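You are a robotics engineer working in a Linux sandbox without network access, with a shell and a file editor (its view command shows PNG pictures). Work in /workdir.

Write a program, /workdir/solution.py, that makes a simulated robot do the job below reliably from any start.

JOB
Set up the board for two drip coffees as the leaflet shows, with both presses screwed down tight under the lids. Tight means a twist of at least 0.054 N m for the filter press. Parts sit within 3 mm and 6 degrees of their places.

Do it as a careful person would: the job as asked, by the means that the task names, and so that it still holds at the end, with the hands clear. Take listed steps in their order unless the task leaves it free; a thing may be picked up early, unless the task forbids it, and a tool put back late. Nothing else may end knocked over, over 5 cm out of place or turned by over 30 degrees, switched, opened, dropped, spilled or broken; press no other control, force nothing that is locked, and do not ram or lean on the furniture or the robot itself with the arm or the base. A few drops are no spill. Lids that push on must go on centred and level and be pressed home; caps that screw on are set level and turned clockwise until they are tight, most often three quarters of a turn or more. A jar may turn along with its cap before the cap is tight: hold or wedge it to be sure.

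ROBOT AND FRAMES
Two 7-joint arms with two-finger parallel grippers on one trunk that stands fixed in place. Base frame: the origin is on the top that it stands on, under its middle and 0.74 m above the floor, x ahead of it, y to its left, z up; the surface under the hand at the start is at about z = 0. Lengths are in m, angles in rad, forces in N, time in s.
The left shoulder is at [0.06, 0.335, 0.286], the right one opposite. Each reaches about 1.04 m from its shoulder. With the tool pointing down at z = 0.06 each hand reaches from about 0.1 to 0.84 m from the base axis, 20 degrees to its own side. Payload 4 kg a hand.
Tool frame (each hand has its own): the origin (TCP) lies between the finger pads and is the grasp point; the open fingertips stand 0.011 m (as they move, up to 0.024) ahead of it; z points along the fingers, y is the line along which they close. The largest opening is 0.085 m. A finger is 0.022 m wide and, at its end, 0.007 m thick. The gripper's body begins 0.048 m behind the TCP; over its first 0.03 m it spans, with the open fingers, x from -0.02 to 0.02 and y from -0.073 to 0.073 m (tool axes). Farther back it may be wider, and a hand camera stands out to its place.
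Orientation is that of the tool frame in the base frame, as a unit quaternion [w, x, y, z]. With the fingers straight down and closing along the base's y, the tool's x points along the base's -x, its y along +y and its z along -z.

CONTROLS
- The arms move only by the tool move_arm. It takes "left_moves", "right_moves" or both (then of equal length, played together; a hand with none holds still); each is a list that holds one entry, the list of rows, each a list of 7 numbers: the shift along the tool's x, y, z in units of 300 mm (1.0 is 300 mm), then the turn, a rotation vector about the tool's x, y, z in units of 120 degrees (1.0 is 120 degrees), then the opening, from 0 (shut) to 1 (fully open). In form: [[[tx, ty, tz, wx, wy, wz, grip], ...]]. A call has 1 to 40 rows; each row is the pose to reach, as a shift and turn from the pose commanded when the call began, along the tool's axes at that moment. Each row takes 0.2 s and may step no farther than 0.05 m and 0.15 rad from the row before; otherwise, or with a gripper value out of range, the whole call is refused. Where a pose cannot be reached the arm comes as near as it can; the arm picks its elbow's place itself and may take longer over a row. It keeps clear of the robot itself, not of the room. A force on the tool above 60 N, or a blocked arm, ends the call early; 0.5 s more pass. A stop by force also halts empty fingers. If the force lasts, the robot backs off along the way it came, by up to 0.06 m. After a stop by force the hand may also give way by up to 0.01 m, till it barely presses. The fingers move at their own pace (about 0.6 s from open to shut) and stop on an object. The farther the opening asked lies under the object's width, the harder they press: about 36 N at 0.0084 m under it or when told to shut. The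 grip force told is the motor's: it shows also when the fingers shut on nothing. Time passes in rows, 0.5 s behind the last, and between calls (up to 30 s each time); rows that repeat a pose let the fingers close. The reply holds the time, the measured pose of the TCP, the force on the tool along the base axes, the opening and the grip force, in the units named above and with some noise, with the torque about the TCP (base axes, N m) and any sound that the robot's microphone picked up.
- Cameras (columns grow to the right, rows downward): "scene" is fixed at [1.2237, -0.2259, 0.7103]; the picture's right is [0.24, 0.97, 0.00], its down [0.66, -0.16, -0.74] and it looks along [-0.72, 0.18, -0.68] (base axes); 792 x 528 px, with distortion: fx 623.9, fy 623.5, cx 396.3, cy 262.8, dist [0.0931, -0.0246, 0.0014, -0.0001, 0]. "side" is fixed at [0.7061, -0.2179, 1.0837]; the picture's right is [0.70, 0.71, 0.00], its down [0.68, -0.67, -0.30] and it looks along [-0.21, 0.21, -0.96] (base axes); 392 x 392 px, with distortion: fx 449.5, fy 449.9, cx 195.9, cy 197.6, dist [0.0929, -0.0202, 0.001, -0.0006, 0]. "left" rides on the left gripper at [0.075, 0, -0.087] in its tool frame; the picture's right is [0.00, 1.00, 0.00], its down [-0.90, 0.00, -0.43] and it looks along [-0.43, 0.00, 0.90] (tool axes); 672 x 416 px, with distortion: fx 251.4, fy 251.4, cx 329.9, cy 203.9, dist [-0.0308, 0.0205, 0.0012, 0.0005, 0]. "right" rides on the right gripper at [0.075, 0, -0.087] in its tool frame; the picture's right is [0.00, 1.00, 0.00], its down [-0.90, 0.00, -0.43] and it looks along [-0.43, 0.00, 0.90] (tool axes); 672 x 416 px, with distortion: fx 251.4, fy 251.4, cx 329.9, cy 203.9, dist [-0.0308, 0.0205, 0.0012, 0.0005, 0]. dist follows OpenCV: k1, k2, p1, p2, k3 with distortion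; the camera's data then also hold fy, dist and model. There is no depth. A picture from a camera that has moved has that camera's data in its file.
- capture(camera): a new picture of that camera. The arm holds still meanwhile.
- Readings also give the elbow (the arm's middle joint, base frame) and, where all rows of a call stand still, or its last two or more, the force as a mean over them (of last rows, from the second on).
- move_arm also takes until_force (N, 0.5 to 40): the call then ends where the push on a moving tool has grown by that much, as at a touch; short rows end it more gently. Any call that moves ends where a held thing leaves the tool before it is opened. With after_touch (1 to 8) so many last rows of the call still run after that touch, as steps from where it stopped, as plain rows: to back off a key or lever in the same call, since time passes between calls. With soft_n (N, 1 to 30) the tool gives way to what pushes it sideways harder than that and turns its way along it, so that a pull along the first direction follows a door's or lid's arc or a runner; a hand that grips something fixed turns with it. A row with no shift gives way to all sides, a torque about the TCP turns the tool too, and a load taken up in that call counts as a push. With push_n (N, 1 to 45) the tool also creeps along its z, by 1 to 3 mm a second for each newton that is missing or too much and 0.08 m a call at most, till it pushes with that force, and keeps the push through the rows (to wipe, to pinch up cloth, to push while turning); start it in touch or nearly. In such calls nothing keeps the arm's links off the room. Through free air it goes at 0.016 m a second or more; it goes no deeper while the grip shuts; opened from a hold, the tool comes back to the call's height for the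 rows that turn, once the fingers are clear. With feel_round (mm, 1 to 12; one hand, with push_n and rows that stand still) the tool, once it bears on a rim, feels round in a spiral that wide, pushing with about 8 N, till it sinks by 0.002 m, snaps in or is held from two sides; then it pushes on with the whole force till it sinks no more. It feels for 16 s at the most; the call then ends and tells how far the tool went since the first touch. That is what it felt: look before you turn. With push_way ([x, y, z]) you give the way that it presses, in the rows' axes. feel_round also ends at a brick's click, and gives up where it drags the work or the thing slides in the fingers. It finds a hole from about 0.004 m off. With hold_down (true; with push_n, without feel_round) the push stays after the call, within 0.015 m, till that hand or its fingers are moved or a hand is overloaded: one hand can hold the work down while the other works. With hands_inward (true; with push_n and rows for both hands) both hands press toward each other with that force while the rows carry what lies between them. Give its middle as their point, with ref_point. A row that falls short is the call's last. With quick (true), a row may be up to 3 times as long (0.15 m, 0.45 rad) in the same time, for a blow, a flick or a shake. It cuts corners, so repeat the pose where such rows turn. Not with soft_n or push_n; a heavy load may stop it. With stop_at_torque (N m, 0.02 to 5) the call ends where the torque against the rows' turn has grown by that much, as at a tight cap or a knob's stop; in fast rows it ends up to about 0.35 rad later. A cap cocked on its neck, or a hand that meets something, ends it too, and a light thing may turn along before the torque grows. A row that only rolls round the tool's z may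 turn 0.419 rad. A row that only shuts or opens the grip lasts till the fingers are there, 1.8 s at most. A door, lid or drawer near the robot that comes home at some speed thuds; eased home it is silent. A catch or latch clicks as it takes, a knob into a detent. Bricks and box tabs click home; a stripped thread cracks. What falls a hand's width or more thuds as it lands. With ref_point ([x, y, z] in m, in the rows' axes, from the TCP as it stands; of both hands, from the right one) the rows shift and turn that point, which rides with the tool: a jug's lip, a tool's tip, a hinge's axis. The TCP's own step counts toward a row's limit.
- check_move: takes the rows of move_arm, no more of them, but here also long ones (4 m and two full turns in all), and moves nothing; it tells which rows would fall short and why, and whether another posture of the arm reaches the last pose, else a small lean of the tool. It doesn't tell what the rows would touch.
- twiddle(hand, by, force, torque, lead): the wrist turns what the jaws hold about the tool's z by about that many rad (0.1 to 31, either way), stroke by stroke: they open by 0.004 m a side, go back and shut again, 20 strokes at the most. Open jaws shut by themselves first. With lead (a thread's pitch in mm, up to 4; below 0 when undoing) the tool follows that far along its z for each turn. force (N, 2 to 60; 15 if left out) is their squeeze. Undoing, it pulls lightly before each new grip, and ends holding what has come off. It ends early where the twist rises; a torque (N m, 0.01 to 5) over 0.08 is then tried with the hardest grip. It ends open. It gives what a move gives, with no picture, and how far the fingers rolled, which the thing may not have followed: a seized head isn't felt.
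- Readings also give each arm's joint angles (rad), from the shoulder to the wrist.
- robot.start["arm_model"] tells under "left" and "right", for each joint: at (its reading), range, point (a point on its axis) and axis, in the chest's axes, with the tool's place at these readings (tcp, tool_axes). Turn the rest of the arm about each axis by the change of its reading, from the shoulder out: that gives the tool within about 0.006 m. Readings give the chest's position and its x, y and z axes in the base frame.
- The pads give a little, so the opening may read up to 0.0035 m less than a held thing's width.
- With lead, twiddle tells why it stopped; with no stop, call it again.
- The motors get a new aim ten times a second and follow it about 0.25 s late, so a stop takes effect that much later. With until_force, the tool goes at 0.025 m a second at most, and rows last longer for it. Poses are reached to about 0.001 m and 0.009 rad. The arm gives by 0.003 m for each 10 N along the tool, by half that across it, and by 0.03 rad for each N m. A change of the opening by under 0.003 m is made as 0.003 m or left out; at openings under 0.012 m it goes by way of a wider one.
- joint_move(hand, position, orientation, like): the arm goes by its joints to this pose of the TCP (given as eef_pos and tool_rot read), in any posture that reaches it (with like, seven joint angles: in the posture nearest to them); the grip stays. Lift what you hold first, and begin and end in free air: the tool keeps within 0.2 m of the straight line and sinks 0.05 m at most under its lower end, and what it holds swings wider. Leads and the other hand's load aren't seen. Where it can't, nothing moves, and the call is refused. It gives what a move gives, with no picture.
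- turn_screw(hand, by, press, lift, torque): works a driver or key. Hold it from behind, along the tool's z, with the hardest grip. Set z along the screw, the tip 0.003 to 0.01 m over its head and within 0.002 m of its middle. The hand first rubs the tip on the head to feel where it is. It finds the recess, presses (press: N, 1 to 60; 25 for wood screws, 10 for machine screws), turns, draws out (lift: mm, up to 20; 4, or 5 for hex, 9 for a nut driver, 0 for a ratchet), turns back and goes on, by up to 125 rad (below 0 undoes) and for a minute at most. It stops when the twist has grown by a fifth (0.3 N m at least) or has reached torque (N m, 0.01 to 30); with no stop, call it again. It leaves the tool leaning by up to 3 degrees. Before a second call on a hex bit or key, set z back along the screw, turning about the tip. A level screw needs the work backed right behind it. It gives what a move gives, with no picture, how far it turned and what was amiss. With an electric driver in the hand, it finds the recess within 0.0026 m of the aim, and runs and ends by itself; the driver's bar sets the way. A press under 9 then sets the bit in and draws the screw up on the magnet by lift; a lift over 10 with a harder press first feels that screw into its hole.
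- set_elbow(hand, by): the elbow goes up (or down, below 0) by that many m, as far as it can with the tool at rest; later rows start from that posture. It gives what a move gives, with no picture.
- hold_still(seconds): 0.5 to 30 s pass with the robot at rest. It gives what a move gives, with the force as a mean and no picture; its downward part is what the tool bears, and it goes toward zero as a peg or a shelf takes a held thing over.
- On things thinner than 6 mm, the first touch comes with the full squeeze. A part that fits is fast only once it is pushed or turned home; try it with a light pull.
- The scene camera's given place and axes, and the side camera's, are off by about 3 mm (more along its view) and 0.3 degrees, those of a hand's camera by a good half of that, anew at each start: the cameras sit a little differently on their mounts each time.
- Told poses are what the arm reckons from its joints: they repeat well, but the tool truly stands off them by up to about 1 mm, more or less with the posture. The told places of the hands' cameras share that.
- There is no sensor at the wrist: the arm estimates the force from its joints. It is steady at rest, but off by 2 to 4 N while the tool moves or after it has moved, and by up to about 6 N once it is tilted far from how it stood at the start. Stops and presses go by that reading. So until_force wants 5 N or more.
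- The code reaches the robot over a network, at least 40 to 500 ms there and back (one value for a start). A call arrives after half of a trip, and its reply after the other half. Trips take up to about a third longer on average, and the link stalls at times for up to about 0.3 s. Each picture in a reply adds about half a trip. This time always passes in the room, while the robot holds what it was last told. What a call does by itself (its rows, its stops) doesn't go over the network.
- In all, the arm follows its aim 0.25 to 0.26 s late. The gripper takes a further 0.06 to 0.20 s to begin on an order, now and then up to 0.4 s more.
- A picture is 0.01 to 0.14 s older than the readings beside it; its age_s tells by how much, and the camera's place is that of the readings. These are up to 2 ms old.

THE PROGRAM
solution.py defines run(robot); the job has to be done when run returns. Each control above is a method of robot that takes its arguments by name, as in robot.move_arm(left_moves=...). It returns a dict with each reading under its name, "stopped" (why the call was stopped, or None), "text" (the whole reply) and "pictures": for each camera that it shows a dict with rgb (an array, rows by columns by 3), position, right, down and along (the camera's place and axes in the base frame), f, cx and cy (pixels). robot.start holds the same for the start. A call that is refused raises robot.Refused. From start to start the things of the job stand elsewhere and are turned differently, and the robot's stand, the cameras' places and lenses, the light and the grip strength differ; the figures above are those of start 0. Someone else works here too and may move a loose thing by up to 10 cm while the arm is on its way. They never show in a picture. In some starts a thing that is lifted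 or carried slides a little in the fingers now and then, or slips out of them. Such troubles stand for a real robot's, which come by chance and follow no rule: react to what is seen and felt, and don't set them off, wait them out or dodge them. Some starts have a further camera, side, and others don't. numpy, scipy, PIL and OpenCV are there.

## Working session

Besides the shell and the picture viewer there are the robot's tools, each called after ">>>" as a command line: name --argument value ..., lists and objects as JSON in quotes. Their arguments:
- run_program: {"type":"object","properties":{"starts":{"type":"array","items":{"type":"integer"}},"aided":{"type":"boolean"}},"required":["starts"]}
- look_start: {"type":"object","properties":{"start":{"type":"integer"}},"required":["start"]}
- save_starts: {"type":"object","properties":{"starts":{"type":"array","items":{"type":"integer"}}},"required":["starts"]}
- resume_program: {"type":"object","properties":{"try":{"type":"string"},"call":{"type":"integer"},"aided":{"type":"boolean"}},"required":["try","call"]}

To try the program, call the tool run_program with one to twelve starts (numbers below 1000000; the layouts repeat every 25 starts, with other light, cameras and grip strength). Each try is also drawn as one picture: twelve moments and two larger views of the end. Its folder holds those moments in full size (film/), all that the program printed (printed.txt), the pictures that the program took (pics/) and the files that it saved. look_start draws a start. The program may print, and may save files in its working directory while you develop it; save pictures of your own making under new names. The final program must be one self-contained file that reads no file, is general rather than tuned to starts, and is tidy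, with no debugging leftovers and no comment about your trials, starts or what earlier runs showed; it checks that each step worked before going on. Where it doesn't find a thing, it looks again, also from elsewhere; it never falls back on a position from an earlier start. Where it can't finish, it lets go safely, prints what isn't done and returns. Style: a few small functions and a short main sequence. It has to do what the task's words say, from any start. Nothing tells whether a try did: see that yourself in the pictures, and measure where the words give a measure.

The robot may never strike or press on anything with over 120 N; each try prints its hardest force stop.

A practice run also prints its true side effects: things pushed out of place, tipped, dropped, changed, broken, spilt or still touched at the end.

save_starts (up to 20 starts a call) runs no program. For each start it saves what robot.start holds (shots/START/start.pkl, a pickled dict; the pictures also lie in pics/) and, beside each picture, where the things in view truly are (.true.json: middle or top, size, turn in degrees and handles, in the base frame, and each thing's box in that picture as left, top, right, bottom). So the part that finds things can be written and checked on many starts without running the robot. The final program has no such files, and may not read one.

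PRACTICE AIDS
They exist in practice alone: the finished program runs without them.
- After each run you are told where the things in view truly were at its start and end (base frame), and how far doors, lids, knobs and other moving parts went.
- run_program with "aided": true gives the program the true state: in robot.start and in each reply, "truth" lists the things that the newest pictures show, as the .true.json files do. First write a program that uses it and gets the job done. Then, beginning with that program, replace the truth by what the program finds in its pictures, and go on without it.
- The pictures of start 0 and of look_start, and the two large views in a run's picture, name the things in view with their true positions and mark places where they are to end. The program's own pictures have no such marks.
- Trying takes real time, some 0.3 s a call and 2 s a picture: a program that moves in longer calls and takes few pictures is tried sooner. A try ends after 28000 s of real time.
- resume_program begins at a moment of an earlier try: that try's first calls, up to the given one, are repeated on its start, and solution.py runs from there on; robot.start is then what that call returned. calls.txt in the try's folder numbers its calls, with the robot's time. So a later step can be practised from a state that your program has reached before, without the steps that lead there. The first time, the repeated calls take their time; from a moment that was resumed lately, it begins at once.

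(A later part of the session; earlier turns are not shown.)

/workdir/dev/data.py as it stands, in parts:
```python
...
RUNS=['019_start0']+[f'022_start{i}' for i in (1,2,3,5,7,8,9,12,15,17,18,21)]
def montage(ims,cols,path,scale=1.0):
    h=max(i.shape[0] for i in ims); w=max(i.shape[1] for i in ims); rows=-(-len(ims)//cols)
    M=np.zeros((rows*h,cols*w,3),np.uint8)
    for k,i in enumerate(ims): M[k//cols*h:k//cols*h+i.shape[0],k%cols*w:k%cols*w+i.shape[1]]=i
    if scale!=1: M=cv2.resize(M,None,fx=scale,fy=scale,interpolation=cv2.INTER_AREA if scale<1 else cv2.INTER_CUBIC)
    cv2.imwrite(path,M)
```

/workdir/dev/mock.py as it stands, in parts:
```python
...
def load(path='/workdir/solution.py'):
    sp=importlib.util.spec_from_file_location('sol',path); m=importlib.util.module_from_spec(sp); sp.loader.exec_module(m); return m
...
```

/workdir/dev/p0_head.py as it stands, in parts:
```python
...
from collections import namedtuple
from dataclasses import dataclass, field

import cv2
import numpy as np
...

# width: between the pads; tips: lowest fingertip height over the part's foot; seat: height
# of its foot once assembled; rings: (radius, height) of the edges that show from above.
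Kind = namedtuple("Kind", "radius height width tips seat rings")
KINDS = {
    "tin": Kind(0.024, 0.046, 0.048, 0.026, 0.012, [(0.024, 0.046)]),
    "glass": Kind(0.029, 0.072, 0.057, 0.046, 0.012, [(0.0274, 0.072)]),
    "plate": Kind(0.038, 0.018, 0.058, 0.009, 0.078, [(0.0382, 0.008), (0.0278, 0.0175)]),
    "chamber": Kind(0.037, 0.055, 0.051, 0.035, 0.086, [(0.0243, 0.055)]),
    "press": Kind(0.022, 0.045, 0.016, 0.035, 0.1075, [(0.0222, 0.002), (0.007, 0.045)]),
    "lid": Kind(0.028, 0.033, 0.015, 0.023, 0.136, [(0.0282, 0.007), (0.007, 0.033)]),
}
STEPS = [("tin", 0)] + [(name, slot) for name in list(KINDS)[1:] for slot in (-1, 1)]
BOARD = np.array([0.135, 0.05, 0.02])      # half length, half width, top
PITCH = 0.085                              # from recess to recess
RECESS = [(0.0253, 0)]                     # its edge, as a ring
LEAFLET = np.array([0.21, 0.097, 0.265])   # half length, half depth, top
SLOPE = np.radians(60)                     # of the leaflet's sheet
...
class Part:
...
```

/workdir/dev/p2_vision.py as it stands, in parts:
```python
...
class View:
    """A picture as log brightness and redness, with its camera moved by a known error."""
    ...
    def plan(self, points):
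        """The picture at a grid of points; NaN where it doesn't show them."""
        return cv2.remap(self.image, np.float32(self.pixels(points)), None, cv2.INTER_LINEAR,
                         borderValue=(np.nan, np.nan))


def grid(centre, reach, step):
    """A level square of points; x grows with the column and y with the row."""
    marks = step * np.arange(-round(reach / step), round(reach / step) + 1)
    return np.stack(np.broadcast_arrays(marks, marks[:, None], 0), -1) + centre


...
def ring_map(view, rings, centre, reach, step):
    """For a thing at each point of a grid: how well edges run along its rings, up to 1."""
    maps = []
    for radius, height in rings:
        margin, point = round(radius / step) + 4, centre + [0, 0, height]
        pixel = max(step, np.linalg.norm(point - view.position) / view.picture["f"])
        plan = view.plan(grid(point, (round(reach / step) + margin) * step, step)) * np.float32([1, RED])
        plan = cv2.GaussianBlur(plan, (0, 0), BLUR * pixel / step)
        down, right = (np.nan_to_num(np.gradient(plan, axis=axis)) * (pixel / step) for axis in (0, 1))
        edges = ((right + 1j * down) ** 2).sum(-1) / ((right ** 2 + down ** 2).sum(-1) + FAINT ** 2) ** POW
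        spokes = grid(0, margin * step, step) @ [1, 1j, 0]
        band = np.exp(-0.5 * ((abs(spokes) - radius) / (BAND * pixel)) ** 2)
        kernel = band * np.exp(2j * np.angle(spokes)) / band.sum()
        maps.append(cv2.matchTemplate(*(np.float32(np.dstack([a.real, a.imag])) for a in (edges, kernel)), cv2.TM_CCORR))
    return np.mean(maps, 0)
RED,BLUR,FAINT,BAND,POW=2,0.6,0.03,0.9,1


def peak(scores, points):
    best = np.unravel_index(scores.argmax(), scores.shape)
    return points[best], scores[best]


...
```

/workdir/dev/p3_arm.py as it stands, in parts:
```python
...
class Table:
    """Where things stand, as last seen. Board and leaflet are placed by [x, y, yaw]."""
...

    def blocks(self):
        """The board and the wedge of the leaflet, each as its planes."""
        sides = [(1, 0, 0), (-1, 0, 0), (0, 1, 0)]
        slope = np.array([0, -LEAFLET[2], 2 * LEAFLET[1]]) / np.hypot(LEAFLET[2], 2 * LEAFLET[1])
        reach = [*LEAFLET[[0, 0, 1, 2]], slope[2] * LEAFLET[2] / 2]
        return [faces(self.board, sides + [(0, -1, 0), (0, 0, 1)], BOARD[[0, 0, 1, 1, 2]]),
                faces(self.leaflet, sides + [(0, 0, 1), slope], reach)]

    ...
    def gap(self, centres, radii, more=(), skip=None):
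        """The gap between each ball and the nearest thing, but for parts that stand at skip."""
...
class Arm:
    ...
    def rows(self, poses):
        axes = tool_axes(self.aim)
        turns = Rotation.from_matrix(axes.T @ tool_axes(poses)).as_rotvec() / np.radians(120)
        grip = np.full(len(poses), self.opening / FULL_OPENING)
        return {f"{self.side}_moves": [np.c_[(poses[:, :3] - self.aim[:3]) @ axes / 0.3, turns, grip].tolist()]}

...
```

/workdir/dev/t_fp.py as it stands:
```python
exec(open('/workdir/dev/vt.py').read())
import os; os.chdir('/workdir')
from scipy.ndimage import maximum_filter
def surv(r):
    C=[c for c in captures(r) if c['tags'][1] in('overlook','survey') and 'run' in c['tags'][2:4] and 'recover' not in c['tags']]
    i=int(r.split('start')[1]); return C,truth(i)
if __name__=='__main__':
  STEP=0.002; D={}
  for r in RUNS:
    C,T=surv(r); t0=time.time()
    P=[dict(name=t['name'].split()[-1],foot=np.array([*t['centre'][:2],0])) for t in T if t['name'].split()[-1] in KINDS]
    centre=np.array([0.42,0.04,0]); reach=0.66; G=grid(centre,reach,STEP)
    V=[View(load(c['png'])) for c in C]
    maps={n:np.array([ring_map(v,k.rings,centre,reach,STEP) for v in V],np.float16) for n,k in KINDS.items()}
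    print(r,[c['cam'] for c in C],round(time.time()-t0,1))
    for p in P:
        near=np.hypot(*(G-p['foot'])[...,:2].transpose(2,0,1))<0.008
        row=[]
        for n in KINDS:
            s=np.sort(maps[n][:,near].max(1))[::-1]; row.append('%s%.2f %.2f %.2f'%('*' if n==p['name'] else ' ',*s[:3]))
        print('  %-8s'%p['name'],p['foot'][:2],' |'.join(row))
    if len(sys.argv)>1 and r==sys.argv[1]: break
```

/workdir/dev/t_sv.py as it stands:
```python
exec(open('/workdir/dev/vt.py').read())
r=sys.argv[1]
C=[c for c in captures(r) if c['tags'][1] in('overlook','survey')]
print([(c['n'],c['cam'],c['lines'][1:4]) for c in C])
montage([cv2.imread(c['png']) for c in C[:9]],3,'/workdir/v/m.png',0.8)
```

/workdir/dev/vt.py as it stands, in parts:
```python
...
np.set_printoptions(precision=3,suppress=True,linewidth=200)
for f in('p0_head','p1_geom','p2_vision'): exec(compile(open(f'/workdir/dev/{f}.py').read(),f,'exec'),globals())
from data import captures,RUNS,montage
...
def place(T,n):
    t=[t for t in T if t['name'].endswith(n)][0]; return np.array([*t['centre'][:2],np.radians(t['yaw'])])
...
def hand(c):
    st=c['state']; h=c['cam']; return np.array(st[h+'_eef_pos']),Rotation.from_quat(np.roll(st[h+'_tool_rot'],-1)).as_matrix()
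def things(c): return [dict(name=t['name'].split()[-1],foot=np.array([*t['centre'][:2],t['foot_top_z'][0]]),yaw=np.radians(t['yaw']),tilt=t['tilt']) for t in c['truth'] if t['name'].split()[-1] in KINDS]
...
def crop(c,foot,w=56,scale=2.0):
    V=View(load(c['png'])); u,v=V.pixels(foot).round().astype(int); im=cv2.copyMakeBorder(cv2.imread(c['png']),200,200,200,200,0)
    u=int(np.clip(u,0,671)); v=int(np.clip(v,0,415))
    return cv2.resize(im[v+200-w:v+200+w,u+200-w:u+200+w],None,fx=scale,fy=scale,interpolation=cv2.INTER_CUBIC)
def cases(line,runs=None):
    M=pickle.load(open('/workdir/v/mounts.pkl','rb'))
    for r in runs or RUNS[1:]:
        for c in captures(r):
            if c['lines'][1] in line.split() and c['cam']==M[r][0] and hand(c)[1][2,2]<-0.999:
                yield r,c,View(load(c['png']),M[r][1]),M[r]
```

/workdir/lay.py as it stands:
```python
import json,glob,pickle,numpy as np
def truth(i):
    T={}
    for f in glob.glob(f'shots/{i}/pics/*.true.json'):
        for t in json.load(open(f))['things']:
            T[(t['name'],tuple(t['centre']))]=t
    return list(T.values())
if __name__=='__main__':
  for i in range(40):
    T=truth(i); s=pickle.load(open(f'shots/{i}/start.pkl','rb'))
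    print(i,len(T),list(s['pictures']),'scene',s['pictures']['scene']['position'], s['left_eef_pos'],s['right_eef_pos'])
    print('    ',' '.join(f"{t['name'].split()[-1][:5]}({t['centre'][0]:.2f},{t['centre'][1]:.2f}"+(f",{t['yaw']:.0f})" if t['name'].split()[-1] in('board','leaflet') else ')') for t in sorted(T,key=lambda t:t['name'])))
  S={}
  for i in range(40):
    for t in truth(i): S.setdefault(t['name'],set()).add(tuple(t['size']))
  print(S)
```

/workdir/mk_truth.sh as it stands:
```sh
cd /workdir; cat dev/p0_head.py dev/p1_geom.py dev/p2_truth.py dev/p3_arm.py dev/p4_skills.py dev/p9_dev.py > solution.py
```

```bash
cd /workdir && cat > dev/t_tone.py <<'EOF'
exec(open('/workdir/dev/t_fp.py').read().split("if __name__")[0])
S={}
for r in RUNS:
    C,T=surv(r); V=[View(load(c['png'])) for c in C]
    for t in T:
        n=t['name'].split()[-1]
        if n not in KINDS: continue
        f=np.array([*t['centre'][:2],0]); rows=[]
        for v in V:
            g,s=peak(ring_map(v,KINDS[n].rings,f,0.008,0.002),grid(f,0.008,0.002))
            if s<0.55: continue
            rad,h=KINDS[n].rings[-1]
            a=np.nanmedian(v.plan(grid(g+[0,0,h],rad*0.55,rad*0.11)).reshape(-1,2),0)
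            b=np.nanmedian(v.plan(grid(g,0.08,0.008)).reshape(-1,2),0)
            rows.append([*(a-b),*a,*b])
        S.setdefault(n,[]).append((np.median(rows,0),len(rows),np.array(rows)))
for n,l in S.items():
    m=np.array([x[0] for x in l]); al=np.vstack([x[2] for x in l])
    print(n,'views',sorted(x[1] for x in l))
    for k,nm in enumerate(['dB','dR','B','R','tB','tR']): print('    ',nm,'median/part',np.percentile(m[:,k],[0,10,50,90,100]).round(2),' all',np.percentile(al[:,k],[0,2,50,98,100]).round(2))
EOF
python3 dev/t_tone.py
```

```text
glass views [2, 2, 2, 2, 2, 2, 3, 3, 3, 3, 3, 3, 3, 3, 3, 4, 4, 4, 4, 4, 4, 4, 4, 5, 5, 5]
     dB median/part [-0.11 -0.06  0.01  0.11  0.19]  all [-0.14 -0.11  0.01  0.19  0.2 ]
     dR median/part [-0.01 -0.01  0.03  0.07  0.07]  all [-0.03 -0.03  0.05  0.08  0.09]
     B median/part [4.65 4.72 4.78 4.87 4.98]  all [4.52 4.64 4.79 5.   5.02]
     R median/part [-0.18 -0.15 -0.11 -0.07 -0.07]  all [-0.2  -0.18 -0.11 -0.05 -0.01]
     tB median/part [4.57 4.65 4.76 4.9  5.01]  all [4.52 4.58 4.77 5.01 5.04]
     tR median/part [-0.22 -0.19 -0.15 -0.1  -0.09]  all [-0.22 -0.21 -0.15 -0.09 -0.06]
plate views [2, 2, 2, 2, 2, 2, 2, 2, 3, 3, 3, 3, 4, 4, 4, 4, 4, 4, 4, 4, 4, 4, 4, 4, 4, 6]
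     dB median/part [-0.06  0.03  0.09  0.45  0.68]  all [-0.19 -0.16  0.09  0.7   0.77]
     dR median/part [0.03 0.14 0.17 0.18 0.18]  all [0.02 0.03 0.17 0.2  0.2 ]
     B median/part [4.63 4.66 4.91 5.41 5.58]  all [4.42 4.5  4.85 5.58 5.59]
     R median/part [-0.02 -0.01  0.01  0.05  0.07]  all [-0.06 -0.04  0.01  0.07  0.09]
     tB median/part [4.57 4.65 4.79 4.96 5.18]  all [4.51 4.54 4.77 5.17 5.25]
     tR median/part [-0.19 -0.19 -0.15 -0.1  -0.03]  all [-0.22 -0.21 -0.15 -0.03 -0.02]
chamber views [2, 2, 2, 3, 3, 3, 3, 3, 3, 3, 3, 3, 3, 3, 4, 4, 4, 4, 4, 4, 4, 5, 5, 5, 5, 6]
     dB median/part [-1.8  -1.56 -1.27 -1.05 -0.98]  all [-2.   -1.98 -1.27 -0.75 -0.72]
     dR median/part [0.22 0.26 0.28 0.3  0.33]  all [0.18 0.22 0.28 0.33 0.35]
     B median/part [2.89 3.21 3.48 3.74 3.81]  all [2.76 2.81 3.45 3.94 4.14]
     R median/part [0.06 0.08 0.14 0.18 0.2 ]  all [0.02 0.05 0.13 0.22 0.24]
     tB median/part [4.52 4.55 4.74 4.87 5.15]  all [4.4  4.47 4.74 5.14 5.22]
     tR median/part [-0.2  -0.19 -0.15 -0.09 -0.08]  all [-0.22 -0.21 -0.15 -0.07 -0.05]
lid views [1, 2, 2, 2, 2, 3, 3, 3, 3, 3, 3, 3, 3, 4, 4, 4, 4, 4, 4, 4, 4, 4, 5, 5, 5, 5]
     dB median/part [-0.67 -0.65 -0.57 -0.39 -0.1 ]  all [-1.05 -0.72 -0.58 -0.09 -0.06]
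     dR median/part [0.12 0.14 0.16 0.17 0.18]  all [0.08 0.13 0.16 0.18 0.19]
     B median/part [3.87 3.97 4.17 4.57 4.78]  all [3.82 3.89 4.18 4.8  4.93]
     R median/part [-0.04 -0.03  0.01  0.05  0.08]  all [-0.07 -0.06  0.01  0.08  0.09]
     tB median/part [4.5  4.61 4.75 4.95 5.06]  all [4.29 4.52 4.74 5.07 5.13]
     tR median/part [-0.2  -0.19 -0.14 -0.11 -0.08]  all [-0.22 -0.21 -0.15 -0.08 -0.07]
tin views [2, 2, 3, 4, 4, 4, 4, 5, 5, 5, 5, 5, 5]
     dB median/part [0.12 0.13 0.3  0.48 0.55]  all [0.01 0.06 0.27 0.7  0.78]
     dR median/part [0.13 0.15 0.17 0.18 0.19]  all [0.1  0.1  0.17 0.19 0.2 ]
     B median/part [4.74 4.74 5.05 5.26 5.48]  all [4.64 4.71 5.01 5.57 5.58]
     R median/part [-0.02 -0.01  0.01  0.06  0.09]  all [-0.04 -0.04  0.02  0.09  0.1 ]
     tB median/part [4.55 4.61 4.76 4.86 5.01]  all [4.34 4.52 4.74 4.99 5.03]
     tR median/part [-0.19 -0.18 -0.15 -0.1  -0.08]  all [-0.2  -0.19 -0.15 -0.08 -0.08]
press views [1, 2, 2, 2, 3, 3, 3, 3, 3, 3, 3, 3, 3, 3, 3, 4, 4, 4, 4, 4, 4, 5, 5, 5, 5, 5]
     dB median/part [-0.14  0.02  0.1   0.45  0.63]  all [-0.18 -0.16  0.11  0.67  0.72]
     dR median/part [0.08 0.13 0.18 0.19 0.19]  all [0.02 0.07 0.18 0.21 0.22]
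     B median/part [4.56 4.65 4.85 5.42 5.55]  all [4.49 4.55 4.83 5.59 5.59]
     R median/part [-0.07 -0.02  0.01  0.05  0.08]  all [-0.08 -0.07  0.01  0.08  0.1 ]
     tB median/part [4.51 4.63 4.76 4.92 4.99]  all [4.48 4.52 4.77 5.01 5.05]
     tR median/part [-0.2  -0.19 -0.16 -0.11 -0.05]  all [-0.22 -0.21 -0.16 -0.06 -0.02]
```

```bash
cd /workdir && python3 - <<'EOF'
import re
p='dev/p0_head.py'; s=open(p).read()
s=s.replace("from dataclasses import dataclass, field\n","from dataclasses import dataclass, field\nfrom functools import cached_property\n")
old=s[s.index("# width: between"):s.index("STEPS =")]
new='''# width: between the pads; tips: lowest fingertip height over the part's foot; seat: height
# of its foot once assembled; shade: range of its top's log brightness against the table;
# rings: (radius, height) of the edges that show from above.
Kind = namedtuple("Kind", "radius height width tips seat shade rings")
KINDS = {
    "tin": Kind(0.024, 0.046, 0.048, 0.026, 0.012, (-0.15, 2), [(0.024, 0.046)]),
    "glass": Kind(0.029, 0.072, 0.057, 0.046, 0.012, (-0.3, 0.35), [(0.0274, 0.072)]),
    "plate": Kind(0.038, 0.018, 0.058, 0.009, 0.078, (-0.4, 2), [(0.0382, 0.008), (0.0278, 0.0175)]),
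    "chamber": Kind(0.037, 0.055, 0.051, 0.035, 0.086, (-4, -0.55), [(0.0243, 0.055)]),
    "press": Kind(0.022, 0.045, 0.016, 0.035, 0.1075, (-0.3, 2), [(0.0222, 0.002), (0.007, 0.045)]),
    "lid": Kind(0.028, 0.033, 0.015, 0.023, 0.136, (-2, 0.05), [(0.0282, 0.007), (0.007, 0.033)]),
}
'''
s=s.replace(old,new)
s=s.replace("LEAFLET = np.array([0.21, 0.097, 0.265])","LEAFLET = np.array([0.21, 0.097, 0.265])")
open(p,'w').write(s)
p='dev/p3_arm.py'; s=open(p).read()
s=s.replace('''        slope = np.array([0, -LEAFLET[2], 2 * LEAFLET[1]]) / np.hypot(LEAFLET[2], 2 * LEAFLET[1])
        reach = [*LEAFLET[[0, 0, 1, 2]], slope[2] * LEAFLET[2] / 2]
''','''        slope = (0, -np.sin(SLOPE), np.cos(SLOPE))
        reach = [*LEAFLET[[0, 0, 1, 2]], LEAFLET[1] * np.sin(SLOPE) + 0.002]
''')
open(p,'w').write(s)
p='dev/p2_vision.py'; s=open(p).read()
s=s.replace("np.float32([1, RED])","np.float32([1, 2])").replace("BLUR * pixel","0.6 * pixel").replace("/ ((right ** 2 + down ** 2).sum(-1) + FAINT ** 2) ** POW","/ ((right ** 2 + down ** 2).sum(-1) + 0.03 ** 2)").replace("(BAND * pixel)","(0.9 * pixel)").replace("RED,BLUR,FAINT,BAND,POW=2,0.6,0.03,0.9,1\n","")
s+='''


def sightings(view, table):
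    """Name, foot and score of all that looks like a loose part in one view."""
    centre = view.position - view.axes[:, 2] * view.position[2] / view.axes[2, 2]
    reach = min(view.position[2], 0.4)
    points = grid(centre, reach, 0.002)
    for name, kind in KINDS.items():
        scores = ring_map(view, kind.rings, centre, reach, 0.002)
        peaks = (scores > 0.55) & (scores == cv2.dilate(scores, np.ones((15, 15))))
        radius, height = kind.rings[-1]
        for foot, score in zip(points[peaks], scores[peaks]):
            top, around = (np.nanmedian(view.plan(grid(foot + [0, 0, z], r, r / 5)), (0, 1))
                           for r, z in ((0.55 * radius, height), (0.08, 0)))
            shade, redness = top - around
            if (kind.shade[0] < shade < kind.shade[1] and (name != "glass" or redness < 0.12)
                    and table.shows(foot, view.position)):
                yield name, foot, score


def add_parts(table, seen):
    """Put the parts on the table that it lacks and that most sightings agree on."""
    rated = []
    for name, foot, _ in seen:
        alike = np.array([[*f, s] for n, f, s in seen if n == name and np.linalg.norm(f - foot) < 0.008])
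        rated.append(((alike[:, 3] - 0.5).sum(), Part(name, alike[:, :3].mean(0))))
    for support, part in sorted(rated, key=lambda pair: -pair[0]):
        if table.lacks(part.name) and all(np.hypot(*(part.foot - p.foot)[:2]) > 0.04 for p in table.parts):
            part.support = support
            table.parts.append(part)
'''
open(p,'w').write(s)
p='dev/p3_arm.py'; s=open(p).read()
s=s.replace('''    def blocks(self):''','''    def lacks(self, name):
        return sum(p.name == name for p in self.parts) < sum(step[0] == name for step in STEPS)

    def shows(self, foot, eye):
        """Whether a part has room at foot, and nothing known stands between it and the eye."""
        ray = np.linspace(foot + [0, 0, 0.04], eye, 40)
        walls = self.walls()
        return (self.gap(foot, 0.015) > 0 and self.gap(ray, 0).min() > 0
                and walls[2, :3] @ foot < walls[2, 3])

    def blocks(self):''')
open(p,'w').write(s)
EOF
sed -i "s/for f in('p0_head','p1_geom','p2_vision')/for f in('p0_head','p1_geom','p2_vision','p3_arm')/" dev/vt.py
cat > dev/t_fp2.py <<'EOF'
exec(open('/workdir/dev/t_fp.py').read().split("if __name__")[0])
for r in RUNS:
    C,T=surv(r); t0=time.time(); V=[View(load(c['png'])) for c in C]
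    tb=Table(place(T,'leaflet'),place(T,'board'),[np.zeros(3)])
    P=[(t['name'].split()[-1],np.array([*t['centre'][:2],0])) for t in T if t['name'].split()[-1] in KINDS]
    seen=[s for v in V for s in sightings(v,tb)]
    add_parts(tb,seen)
    false=[(n,f[:2].round(3).tolist(),round(float(s),2),[m for m,g in P if np.linalg.norm(f-g)<0.035]) for n,f,s in seen if not any(m==n and np.linalg.norm(f-g)<0.012 for m,g in P)]
    print(r,round(time.time()-t0,1),len(tb.parts),' '.join('%s:%.2f/%.0f'%(p.name[:2],p.support,1000*min(np.linalg.norm(p.foot-g) for m,g in P if m==p.name)) for p in tb.parts))
    print('    false',false)
EOF
python3 dev/t_fp2.py
```

```text
019_start0 3.3 11 ch:1.64/2 ti:1.31/2 gl:1.05/1 pl:0.97/1 pl:0.94/3 li:0.84/1 gl:0.82/2 ch:0.77/2 pr:0.63/3 li:0.37/3 pr:0.36/2
    false [('tin', [0.201, -0.131], 0.64, ['plate']), ('tin', [0.077, 0.111], 0.76, ['lid']), ('tin', [0.215, -0.114], 0.59, ['plate']), ('tin', [0.101, 0.12], 0.7, ['lid']), ('plate', [0.637, 0.108], 0.57, ['tin']), ('plate', [0.313, 0.134], 0.6, ['glass']), ('tin', [0.754, -0.121], 0.66, ['lid']), ('tin', [0.826, -0.031], 0.57, ['press']), ('tin', [0.7, 0.037], 0.55, ['plate']), ('glass', [0.744, -0.107], 0.76, ['lid']), ('plate', [0.781, 0.147], 0.58, ['glass']), ('tin', [0.192, -0.122], 0.65, ['plate']), ('tin', [0.07, 0.12], 0.77, ['lid']), ('plate', [0.072, 0.128], 0.55, ['lid']), ('tin', [0.73, -0.125], 0.62, ['lid']), ('tin', [0.214, -0.115], 0.59, ['plate']), ('tin', [0.102, 0.119], 0.71, ['lid']), ('glass', [0.696, -0.113], 0.63, []), ('plate', [0.312, 0.131], 0.62, ['glass']), ('tin', [0.755, -0.122], 0.63, ['lid']), ('tin', [0.827, -0.032], 0.57, ['press']), ('glass', [0.745, -0.108], 0.75, ['lid'])]
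022_start1 3.1 11 ti:1.85/2 ch:1.08/2 gl:0.96/3 li:0.96/0 gl:0.85/1 pl:0.74/1 pr:0.72/3 ch:0.68/0 li:0.60/1 pl:0.55/1 pr:0.30/2
    false [('tin', [0.279, 0.045], 0.57, ['plate']), ('plate', [0.439, 0.035], 0.55, ['tin']), ('chamber', [0.211, -0.107], 0.56, []), ('lid', [0.283, -0.135], 0.57, ['chamber']), ('tin', [0.771, 0.031], 0.64, ['lid']), ('tin', [0.303, 0.049], 0.56, ['plate']), ('plate', [0.531, 0.095], 0.56, ['glass']), ('tin', [0.707, -0.025], 0.75, ['glass']), ('tin', [0.439, 0.029], 0.58, ['tin']), ('tin', [0.797, 0.031], 0.7, ['lid']), ('plate', [0.711, -0.033], 0.57, ['glass']), ('chamber', [0.841, -0.127], 0.66, []), ('tin', [0.288, 0.052], 0.69, ['plate']), ('tin', [0.641, -0.221], 0.68, ['plate']), ('tin', [0.769, 0.033], 0.59, ['lid']), ('tin', [0.303, 0.047], 0.56, ['plate']), ('chamber', [0.799, -0.125], 0.57, []), ('tin', [0.704, -0.027], 0.74, ['glass']), ('chamber', [0.84, -0.127], 0.63, []), ('lid', [0.902, -0.173], 0.58, ['chamber'])]
022_start2 3.1 11 ch:1.50/1 ch:1.34/1 li:1.18/1 gl:1.12/1 li:0.79/2 gl:0.75/1 ti:0.70/4 pr:0.55/2 pl:0.54/1 pl:0.49/4 pr:0.39/2
    false [('plate', [0.744, -0.086], 0.59, ['lid']), ('tin', [0.172, -0.093], 0.74, ['lid']), ('tin', [0.274, 0.041], 0.62, ['plate']), ('plate', [0.458, -0.133], 0.58, ['glass']), ('plate', [0.736, -0.087], 0.57, ['lid']), ('plate', [0.31, 0.197], 0.55, ['glass']), ('lid', [0.339, -0.1], 0.64, ['chamber']), ('tin', [0.751, -0.077], 0.74, ['lid']), ('plate', [0.745, -0.088], 0.58, ['lid']), ('tin', [0.717, -0.085], 0.63, ['lid']), ('tin', [0.273, 0.039], 0.69, ['plate']), ('plate', [0.459, -0.139], 0.59, ['glass']), ('plate', [0.743, -0.089], 0.55, ['lid'])]
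022_start3 3.2 11 ti:1.78/2 ch:1.58/3 ch:1.22/1 pl:0.91/3 li:0.88/3 gl:0.85/2 li:0.76/1 pl:0.73/1 gl:0.57/3 pr:0.48/3 pr:0.44/2
    false [('tin', [0.719, 0.032], 0.56, ['plate']), ('plate', [0.769, -0.12], 0.56, ['lid']), ('plate', [1.001, 0.002], 0.6, []), ('plate', [0.767, -0.119], 0.58, ['lid']), ('tin', [0.129, -0.083], 0.72, ['lid']), ('tin', [0.243, -0.007], 0.65, ['plate']), ('lid', [0.143, 0.259], 0.57, []), ('tin', [0.298, 0.222], 0.58, []), ('tin', [0.765, -0.107], 0.58, ['lid']), ('tin', [0.717, 0.047], 0.56, ['plate']), ('plate', [0.997, -0.001], 0.56, []), ('tin', [0.139, -0.089], 0.6, ['lid']), ('tin', [0.245, -0.007], 0.56, ['plate'])]
022_start5 3.2 11 ch:1.44/1 gl:1.17/2 ch:1.06/1 pr:0.78/2 ti:0.76/2 li:0.69/2 pl:0.69/0 li:0.66/0 pr:0.61/3 pl:0.54/1 gl:0.54/3
    false [('tin', [0.097, 0.122], 0.55, ['plate']), ('lid', [0.327, -0.014], 0.74, []), ('tin', [0.115, 0.134], 0.57, ['plate']), ('tin', [0.742, -0.19], 0.65, ['plate']), ('tin', [0.866, 0.084], 0.75, ['lid']), ('plate', [0.884, 0.09], 0.57, ['lid']), ('plate', [0.446, 0.108], 0.56, ['lid']), ('tin', [0.751, -0.191], 0.6, ['plate']), ('glass', [0.751, -0.167], 0.62, []), ('chamber', [0.933, -0.103], 0.57, []), ('tin', [0.088, 0.131], 0.58, ['plate']), ('tin', [0.431, 0.099], 0.72, ['lid']), ('plate', [0.439, 0.107], 0.56, ['lid']), ('tin', [0.739, -0.191], 0.6, ['plate']), ('tin', [0.863, 0.085], 0.74, ['lid']), ('plate', [0.883, 0.091], 0.58, ['lid']), ('plate', [0.759, 0.119], 0.56, ['glass']), ('chamber', [0.923, -0.107], 0.6, []), ('plate', [0.885, 0.09], 0.57, ['lid']), ('plate', [0.745, 0.122], 0.59, ['glass']), ('chamber', [0.929, -0.106], 0.58, [])]
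022_start7 3.3 11 ch:1.11/2 ti:1.09/2 ch:1.08/1 gl:1.00/2 li:0.99/2 gl:0.78/2 pl:0.74/2 pr:0.62/3 pl:0.37/2 li:0.28/6 pr:0.14/3
    false [('tin', [0.632, 0.092], 0.62, ['plate']), ('tin', [0.092, 0.192], 0.7, ['lid']), ('glass', [0.106, 0.176], 0.71, []), ('plate', [0.153, 0.057], 0.58, ['glass']), ('plate', [0.527, -0.078], 0.56, ['glass']), ('tin', [0.098, 0.189], 0.66, ['lid']), ('glass', [0.116, 0.171], 0.65, []), ('plate', [0.162, 0.051], 0.58, ['glass'])]
022_start8 3.5 11 ch:1.54/1 ch:1.50/2 ti:1.25/2 gl:1.08/3 li:0.86/0 pl:0.71/3 pl:0.65/4 pr:0.64/2 gl:0.55/5 li:0.42/2 pr:0.21/4
    false [('tin', [0.884, 0.213], 0.59, ['plate']), ('tin', [0.796, 0.014], 0.76, ['lid']), ('tin', [0.282, 0.174], 0.67, []), ('tin', [0.099, 0.178], 0.75, ['lid']), ('tin', [0.257, 0.178], 0.59, ['plate']), ('glass', [0.117, 0.164], 0.71, []), ('tin', [0.964, -0.062], 0.56, ['glass']), ('plate', [1.058, -0.088], 0.55, []), ('tin', [0.798, 0.018], 0.76, ['lid']), ('tin', [0.09, 0.178], 0.69, ['lid']), ('glass', [0.106, 0.16], 0.7, [])]
022_start9 3.6 11 ch:1.52/1 gl:1.27/1 ti:1.22/0 ch:1.20/1 li:0.80/1 pr:0.78/3 pl:0.52/2 gl:0.50/4 pl:0.33/2 pr:0.31/1 li:0.23/2
    false [('tin', [0.67, 0.067], 0.58, ['glass']), ('plate', [0.682, 0.065], 0.57, ['glass']), ('plate', [0.694, 0.071], 0.59, ['glass']), ('lid', [0.808, 0.027], 0.57, ['chamber']), ('tin', [0.623, -0.104], 0.63, []), ('tin', [0.471, 0.216], 0.6, ['plate']), ('plate', [0.475, -0.038], 0.56, ['tin']), ('tin', [-0.078, 0.08], 0.66, ['lid']), ('glass', [-0.066, 0.072], 0.75, ['lid']), ('press', [-0.082, 0.08], 0.6, ['lid']), ('plate', [0.68, 0.074], 0.64, ['glass']), ('tin', [0.49, 0.226], 0.59, ['plate']), ('plate', [0.7, 0.074], 0.58, ['glass']), ('lid', [0.294, -0.072], 0.55, ['chamber']), ('lid', [0.812, 0.03], 0.7, ['chamber']),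 ('tin', [-0.064, 0.081], 0.65, ['lid']), ('glass', [-0.036, 0.073], 0.7, []), ('plate', [0.478, -0.045], 0.56, ['tin']), ('plate', [-0.164, -0.064], 0.58, ['glass'])]
022_start12 3.5 11 ch:1.49/2 ti:1.47/4 gl:1.04/3 li:1.01/3 gl:0.86/4 ch:0.80/4 pl:0.69/3 pr:0.60/4 pl:0.51/3 li:0.50/3 pr:0.50/3
    false [('plate', [0.727, -0.109], 0.57, ['lid']), ('tin', [0.706, -0.099], 0.78, ['lid']), ('tin', [0.25, 0.149], 0.69, ['plate']), ('tin', [0.727, -0.1], 0.74, ['lid']), ('plate', [0.725, -0.106], 0.56, ['lid']), ('tin', [0.701, -0.099], 0.79, ['lid']), ('tin', [0.227, 0.053], 0.73, ['lid']), ('tin', [0.761, 0.225], 0.57, ['plate']), ('glass', [0.249, 0.047], 0.76, []), ('plate', [0.477, -0.139], 0.62, ['glass']), ('plate', [0.717, -0.109], 0.55, ['lid']), ('tin', [0.206, 0.05], 0.68, ['lid']), ('tin', [0.384, 0.242], 0.61, ['glass']), ('plate', [0.398, 0.26], 0.58, [])]
022_start15 3.4 11 gl:1.48/2 ch:1.24/1 ch:1.14/2 ti:1.05/2 gl:0.91/1 pr:0.83/2 pl:0.71/1 li:0.54/4 pl:0.53/2 pr:0.46/1 li:0.31/2
    false [('tin', [0.528, 0.527], 0.57, ['plate']), ('plate', [0.564, 0.345], 0.6, ['glass']), ('lid', [0.67, 0.551], 0.56, ['chamber']), ('tin', [0.568, 0.346], 0.55, ['glass']), ('plate', [0.36, 0.346], 0.57, ['lid']), ('plate', [0.596, 0.378], 0.55, ['glass']), ('tin', [0.0, -0.132], 0.73, ['lid']), ('tin', [0.068, 0.136], 0.55, ['plate']), ('tin', [0.554, 0.322], 0.56, []), ('plate', [0.218, 0.004], 0.56, ['glass']), ('tin', [-0.024, -0.145], 0.71, ['lid']), ('plate', [-0.128, 0.065], 0.59, []), ('tin', [0.581, 0.356], 0.72, ['glass']), ('plate', [0.573, 0.358], 0.64, ['glass']), ('lid', [0.679, 0.564], 0.59, ['chamber']), ('tin', [0.567, 0.345], 0.57, ['glass']), ('plate', [0.359, 0.345], 0.56, ['lid']), ('plate', [0.595, 0.377], 0.58, ['glass']), ('tin', [-0.01, -0.131], 0.74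, ['lid']), ('tin', [0.232, -0.001], 0.71, ['glass']), ('plate', [-0.024, -0.141], 0.58, ['lid']), ('plate', [0.222, -0.005], 0.63, ['glass']), ('tin', [-0.023, -0.129], 0.72, ['lid'])]
022_start17 2.3 11 ch:1.37/3 ch:1.21/2 ti:0.93/3 li:0.74/2 gl:0.64/2 pr:0.61/2 gl:0.59/1 pr:0.44/2 pl:0.37/4 pl:0.29/3 li:0.28/3
    false [('tin', [0.196, -0.33], 0.65, []), ('plate', [0.184, -0.352], 0.65, ['plate']), ('plate', [0.434, 0.206], 0.55, ['tin']), ('lid', [0.292, 0.258], 0.57, []), ('tin', [0.193, 0.325], 0.6, ['lid']), ('chamber', [0.405, -0.127], 0.6, []), ('tin', [0.194, -0.341], 0.64, ['plate']), ('tin', [0.38, -0.261], 0.75, ['lid'])]
022_start18 2.3 10 ti:1.47/0 pl:0.97/2 ch:0.75/2 ch:0.72/2 gl:0.67/2 pl:0.60/1 li:0.48/3 gl:0.44/1 li:0.39/2 pr:0.28/1
    false [('tin', [0.276, -0.189], 0.67, ['plate']), ('tin', [0.265, -0.209], 0.57, ['plate']), ('tin', [0.226, -0.343], 0.65, ['glass']), ('tin', [0.206, 0.275], 0.72, ['plate']), ('tin', [0.464, 0.279], 0.69, ['lid']), ('tin', [0.409, -0.346], 0.7, ['lid']), ('tin', [0.273, -0.2], 0.58, ['plate']), ('lid', [0.413, -0.304], 0.68, ['chamber'])]
022_start21 3.2 11 ti:1.41/2 pr:0.91/3 ch:0.90/4 ch:0.90/4 gl:0.86/5 pl:0.83/2 pl:0.75/4 li:0.48/6 pr:0.48/3 gl:0.45/2 li:0.32/5
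    false [('tin', [0.317, 0.547], 0.74, ['lid']), ('tin', [0.203, -0.157], 0.7, ['lid']), ('tin', [0.193, 0.369], 0.57, ['plate']), ('glass', [0.211, 0.333], 0.63, []), ('tin', [0.259, -0.356], 0.59, ['plate']), ('tin', [0.197, -0.182], 0.71, ['lid']), ('tin', [0.306, 0.559], 0.76, ['lid']), ('tin', [0.348, 0.196], 0.57, ['press']), ('lid', [0.366, 0.33], 0.57, ['chamber']), ('tin', [0.27, -0.342], 0.61, ['plate']), ('tin', [0.206, -0.168], 0.61, ['lid']), ('plate', [0.196, -0.174], 0.55, ['lid']), ('tin', [0.264, -0.378], 0.58, ['plate'])]
```

```bash
cd /workdir && python3 dev/t_sv.py 022_start18 | cut -c1-600; python3 - <<'EOF'
from lay import truth
for t in truth(18): print(t['name'],t['centre'],t['yaw'])
EOF
```

```text
[(15, 'left', ['overlook:452', 'survey:462', 'run:729']), (18, 'left', ['overlook:452', 'survey:462', 'run:729']), (21, 'left', ['overlook:452', 'survey:462', 'run:729']), (36, 'right', ['overlook:452', 'survey:462', 'run:729']), (39, 'right', ['overlook:452', 'survey:462', 'run:729']), (42, 'right', ['overlook:452', 'survey:462', 'run:729']), (277, 'left', ['overlook:452', 'survey:462', 'recover:716']), (281, 'left', ['overlook:452', 'survey:462', 'recover:716']), (284, 'left', ['overlook:452', 'survey:462', 'recover:716']), (290, 'left', ['overlook:452', 'survey:462', 'recover:716']), (305, 
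coffee serving board [0.235, 0.05, 0.01] -90.0
coffee glass [0.229, 0.475, 0.036] 174.0
drip plate [0.2, 0.265, 0.009] -148.0
filter chamber [0.407, 0.11, 0.028] 171.0
filter lid [0.484, 0.288, 0.017] -8.0
coffee glass [0.227, -0.338, 0.036] -56.0
drip plate [0.263, -0.214, 0.009] 60.0
filter chamber [0.404, -0.274, 0.028] -13.0
filter lid [0.415, -0.375, 0.017] -132.0
condensed milk tin [0.115, -0.001, 0.023] 9.0
filter press [0.341, 0.469, 0.023] 125.0
filter press [0.375, 0.021, 0.023] 58.0
drip coffee leaflet [0.57, 0.006, 0.133] -91.0
```

View /workdir/v/m.png

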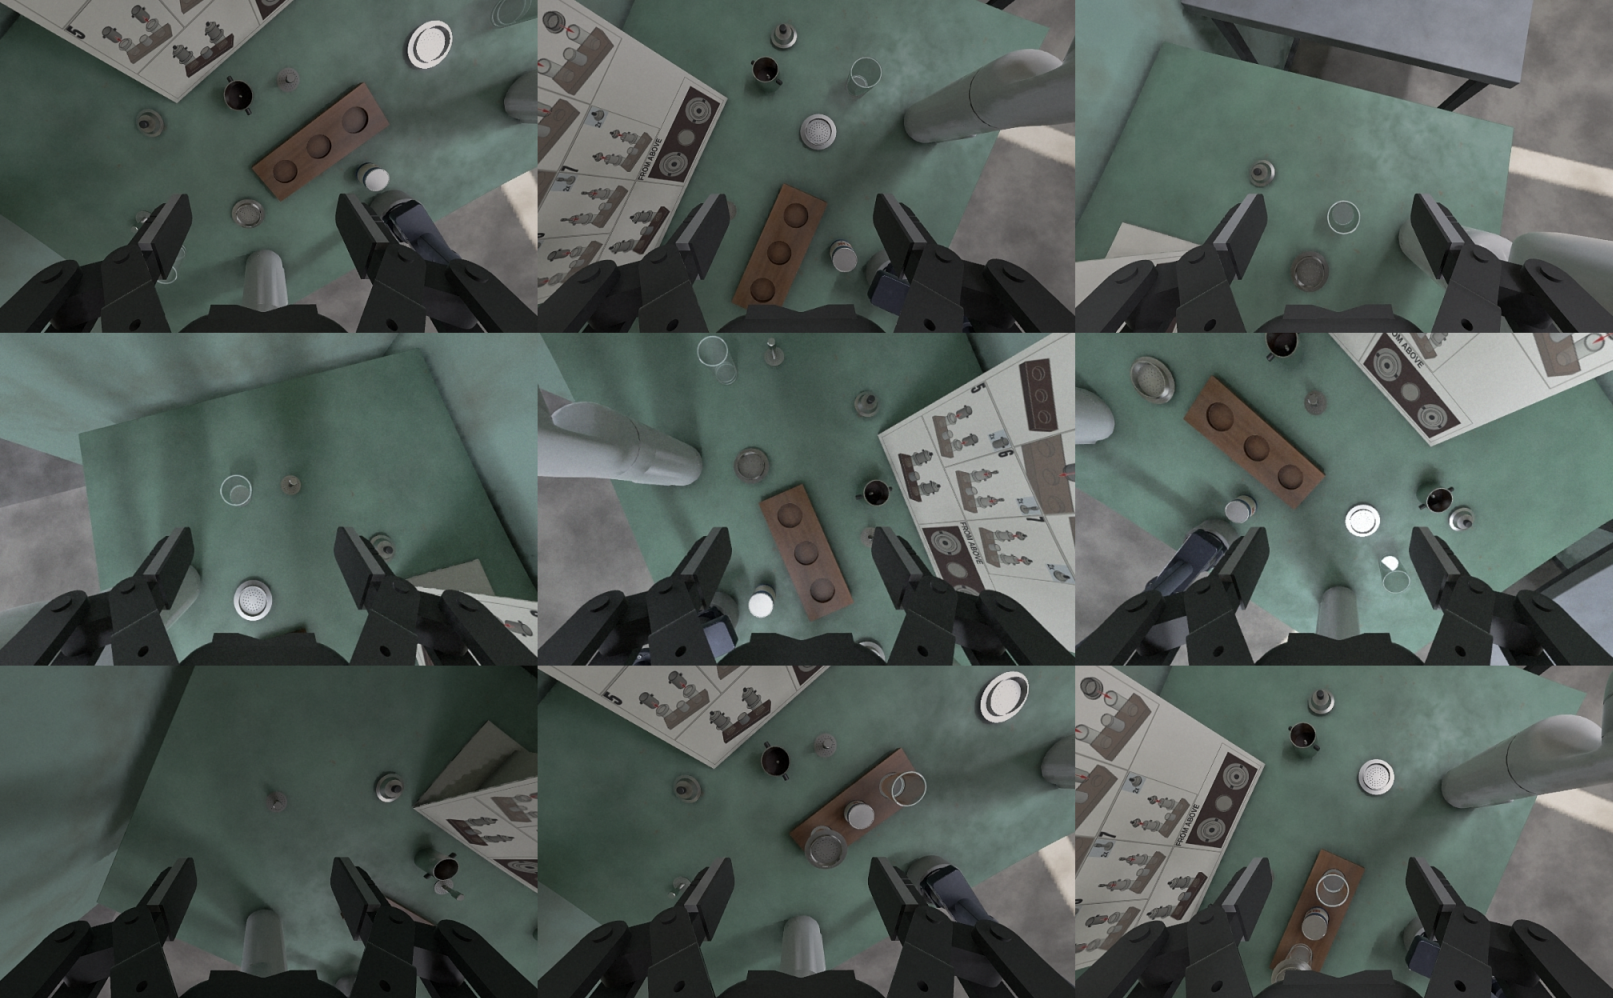

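```bash
cd /workdir && python3 - <<'EOF'
p='dev/p2_vision.py'; s=open(p).read()
s=s.replace("return np.mean(maps, 0)","return np.average(maps, 0, [radius ** WP for radius, _ in rings])\nWP=0")
s=s.replace("(scores > 0.55)","(scores > TH)")+"\nTH=0.55\n"
open(p,'w').write(s)
EOF
cat > dev/t_fp3.py <<'EOF'
exec(open('/workdir/dev/t_fp.py').read().split("if __name__")[0])
TH=0.45
for par in sys.argv[1:]:
  exec(par); print(par); TR={n:[] for n in KINDS}; FA={n:[] for n in KINDS}; ALL=[]
  for r in RUNS:
    C,T=surv(r); V=[View(load(c['png'])) for c in C]
    tb=Table(place(T,'leaflet'),place(T,'board'),[np.zeros(3)])
    P=[(t['name'].split()[-1],np.array([*t['centre'][:2],0])) for t in T if t['name'].split()[-1] in KINDS]
    seen=[s for v in V for s in sightings(v,tb)]; ALL.append((r,tb,P,seen))
    for m,g in P: TR[m].append(sorted([s for n,f,s in seen if n==m and np.linalg.norm(f-g)<0.012]+[0,0])[::-1][:2])
    for n,f,s in seen:
        if not any(m==n and np.linalg.norm(f-g)<0.012 for m,g in P): FA[n].append((s,[m for m,g in P if np.linalg.norm(f-g)<0.05]))
  for n in KINDS:
    t=np.array(TR[n]); fa=sorted(FA[n])[::-1]
    print('  %-8s best'%n,np.sort(t[:,0])[:5].round(2),'second',np.sort(t[:,1])[:5].round(2),'median',np.median(t[:,0]).round(2),'false',len(fa),' '.join('%.2f%s'%(s,''.join(x[:2] for x in m)) for s,m in fa[:10]))
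EOF
python3 dev/t_fp3.py 'WP=0' 'WP=0.5' 'WP=1'
```

```text
WP=0
  tin      best [0.79 0.82 0.84 0.86 0.87] second [0.77 0.78 0.79 0.8  0.83] median 0.88 false 275 0.79li 0.78li 0.77li 0.76li 0.76li 0.76li 0.76li 0.75gl 0.75li 0.75li
  glass    best [0.75 0.75 0.75 0.77 0.77] second [0.64 0.7  0.71 0.73 0.74] median 0.8 false 20 0.76li 0.76li 0.75li 0.75li 0.71li 0.71li 0.70li 0.70 0.65 0.63
  plate    best [0.69 0.7  0.7  0.7  0.71] second [0.47 0.62 0.63 0.66 0.66] median 0.76 false 198 0.65pl 0.64gl 0.64gl 0.63gl 0.62gl 0.62gl 0.60gl 0.60gl 0.60gl 0.59gl
  chamber  best [0.86 0.86 0.86 0.88 0.88] second [0.82 0.83 0.85 0.85 0.86] median 0.89 false 20 0.66ch 0.63ch 0.60ch 0.60 0.58 0.57 0.57 0.56 0.55 0.52
  press    best [0.55 0.61 0.64 0.64 0.65] second [0.54 0.54 0.6  0.6  0.61] median 0.69 false 5 0.60li 0.50li 0.49ch 0.47 0.46ch
  lid      best [0.61 0.63 0.68 0.69 0.7 ] second [0.52 0.6  0.61 0.62 0.62] median 0.75 false 66 0.74ch 0.70ch 0.68ch 0.64ch 0.59ch 0.58ch 0.57ch 0.57ch 0.57ch 0.57ch
WP=0.5
  tin      best [0.79 0.82 0.84 0.86 0.87] second [0.77 0.78 0.79 0.8  0.83] median 0.88 false 275 0.79li 0.78li 0.77li 0.76li 0.76li 0.76li 0.76li 0.75gl 0.75li 0.75li
  glass    best [0.75 0.75 0.75 0.77 0.77] second [0.64 0.7  0.71 0.73 0.74] median 0.8 false 20 0.76li 0.76li 0.75li 0.75li 0.71li 0.71li 0.70li 0.70 0.65 0.63
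  plate    best [0.71 0.71 0.71 0.72 0.72] second [0.48 0.63 0.65 0.67 0.68] median 0.77 false 187 0.65pl 0.64gl 0.63gl 0.62gl 0.61gl 0.61gl 0.60gl 0.59gl 0.59gl 0.59
  chamber  best [0.86 0.86 0.86 0.88 0.88] second [0.82 0.83 0.85 0.85 0.86] median 0.89 false 20 0.66ch 0.63ch 0.60ch 0.60 0.58 0.57 0.57 0.56 0.55 0.52
  press    best [0.62 0.64 0.64 0.65 0.65] second [0.61 0.61 0.62 0.63 0.63] median 0.71 false 22 0.58li 0.56li 0.56 0.52gl 0.51gl 0.51ch 0.51 0.51gl 0.50gl 0.50gl
  lid      best [0.66 0.66 0.67 0.69 0.73] second [0.6  0.62 0.65 0.65 0.66] median 0.76 false 107 0.76ch 0.74ch 0.73ch 0.70ch 0.67ch 0.67ch 0.67ch 0.67ch 0.66ch 0.65ch
WP=1
  tin      best [0.79 0.82 0.84 0.86 0.87] second [0.77 0.78 0.79 0.8  0.83] median 0.88 false 275 0.79li 0.78li 0.77li 0.76li 0.76li 0.76li 0.76li 0.75gl 0.75li 0.75li
  glass    best [0.75 0.75 0.75 0.77 0.77] second [0.64 0.7  0.71 0.73 0.74] median 0.8 false 20 0.76li 0.76li 0.75li 0.75li 0.71li 0.71li 0.70li 0.70 0.65 0.63
  plate    best [0.72 0.72 0.72 0.73 0.73] second [0.49 0.65 0.66 0.68 0.69] median 0.78 false 164 0.65pl 0.64gl 0.62gl 0.61gl 0.61gl 0.61gl 0.60gl 0.59gl 0.59 0.59gl
  chamber  best [0.86 0.86 0.86 0.88 0.88] second [0.82 0.83 0.85 0.85 0.86] median 0.89 false 20 0.66ch 0.63ch 0.60ch 0.60 0.58 0.57 0.57 0.56 0.55 0.52
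  press    best [0.64 0.65 0.68 0.68 0.69] second [0.62 0.63 0.64 0.66 0.67] median 0.72 false 79 0.64 0.61gl 0.60ch 0.60 0.58li 0.57gl 0.57gl 0.57li 0.57 0.56gl
  lid      best [0.69 0.7  0.71 0.72 0.73] second [0.66 0.67 0.67 0.69 0.7 ] median 0.77 false 157 0.77ch 0.77ch 0.77ch 0.76ch 0.75ch 0.75ch 0.75ch 0.75ch 0.74ch 0.74ch
```

```bash
cd /workdir && cat > dev/t_h0.py <<'EOF'
exec(open('/workdir/dev/vt.py').read())
ims=[]
for line in ['pick:514','pick:531','pick:533','lower:547','install:699','seat:614','screw_down:676']:
    k=0; last=None
    for r,c,V,M in cases(line):
        p,R=hand(c); q=p+(R[:,0]*0.06 if 'seat' in line else 0)
        T=[t for t in things(c) if t['name']=='chamber' and np.hypot(*(t['foot']-q)[:2])<0.012 and t['tilt']<2]
        if T and r!=last and k<8:
            ims.append(crop(c,T[0]['foot']+[0,0,0.045],w=100 if line in('pick:531','pick:533','lower:547','screw_down:676') else 70,scale=1 if line in('pick:531','pick:533','lower:547','screw_down:676') else 1/0.7)); k+=1; last=r
    ims+=[np.zeros((200,200,3),np.uint8)]*(8-k)
montage(ims,8,'/workdir/v/m.png')
EOF
python3 dev/t_h0.py
```

```text
(no output)
```

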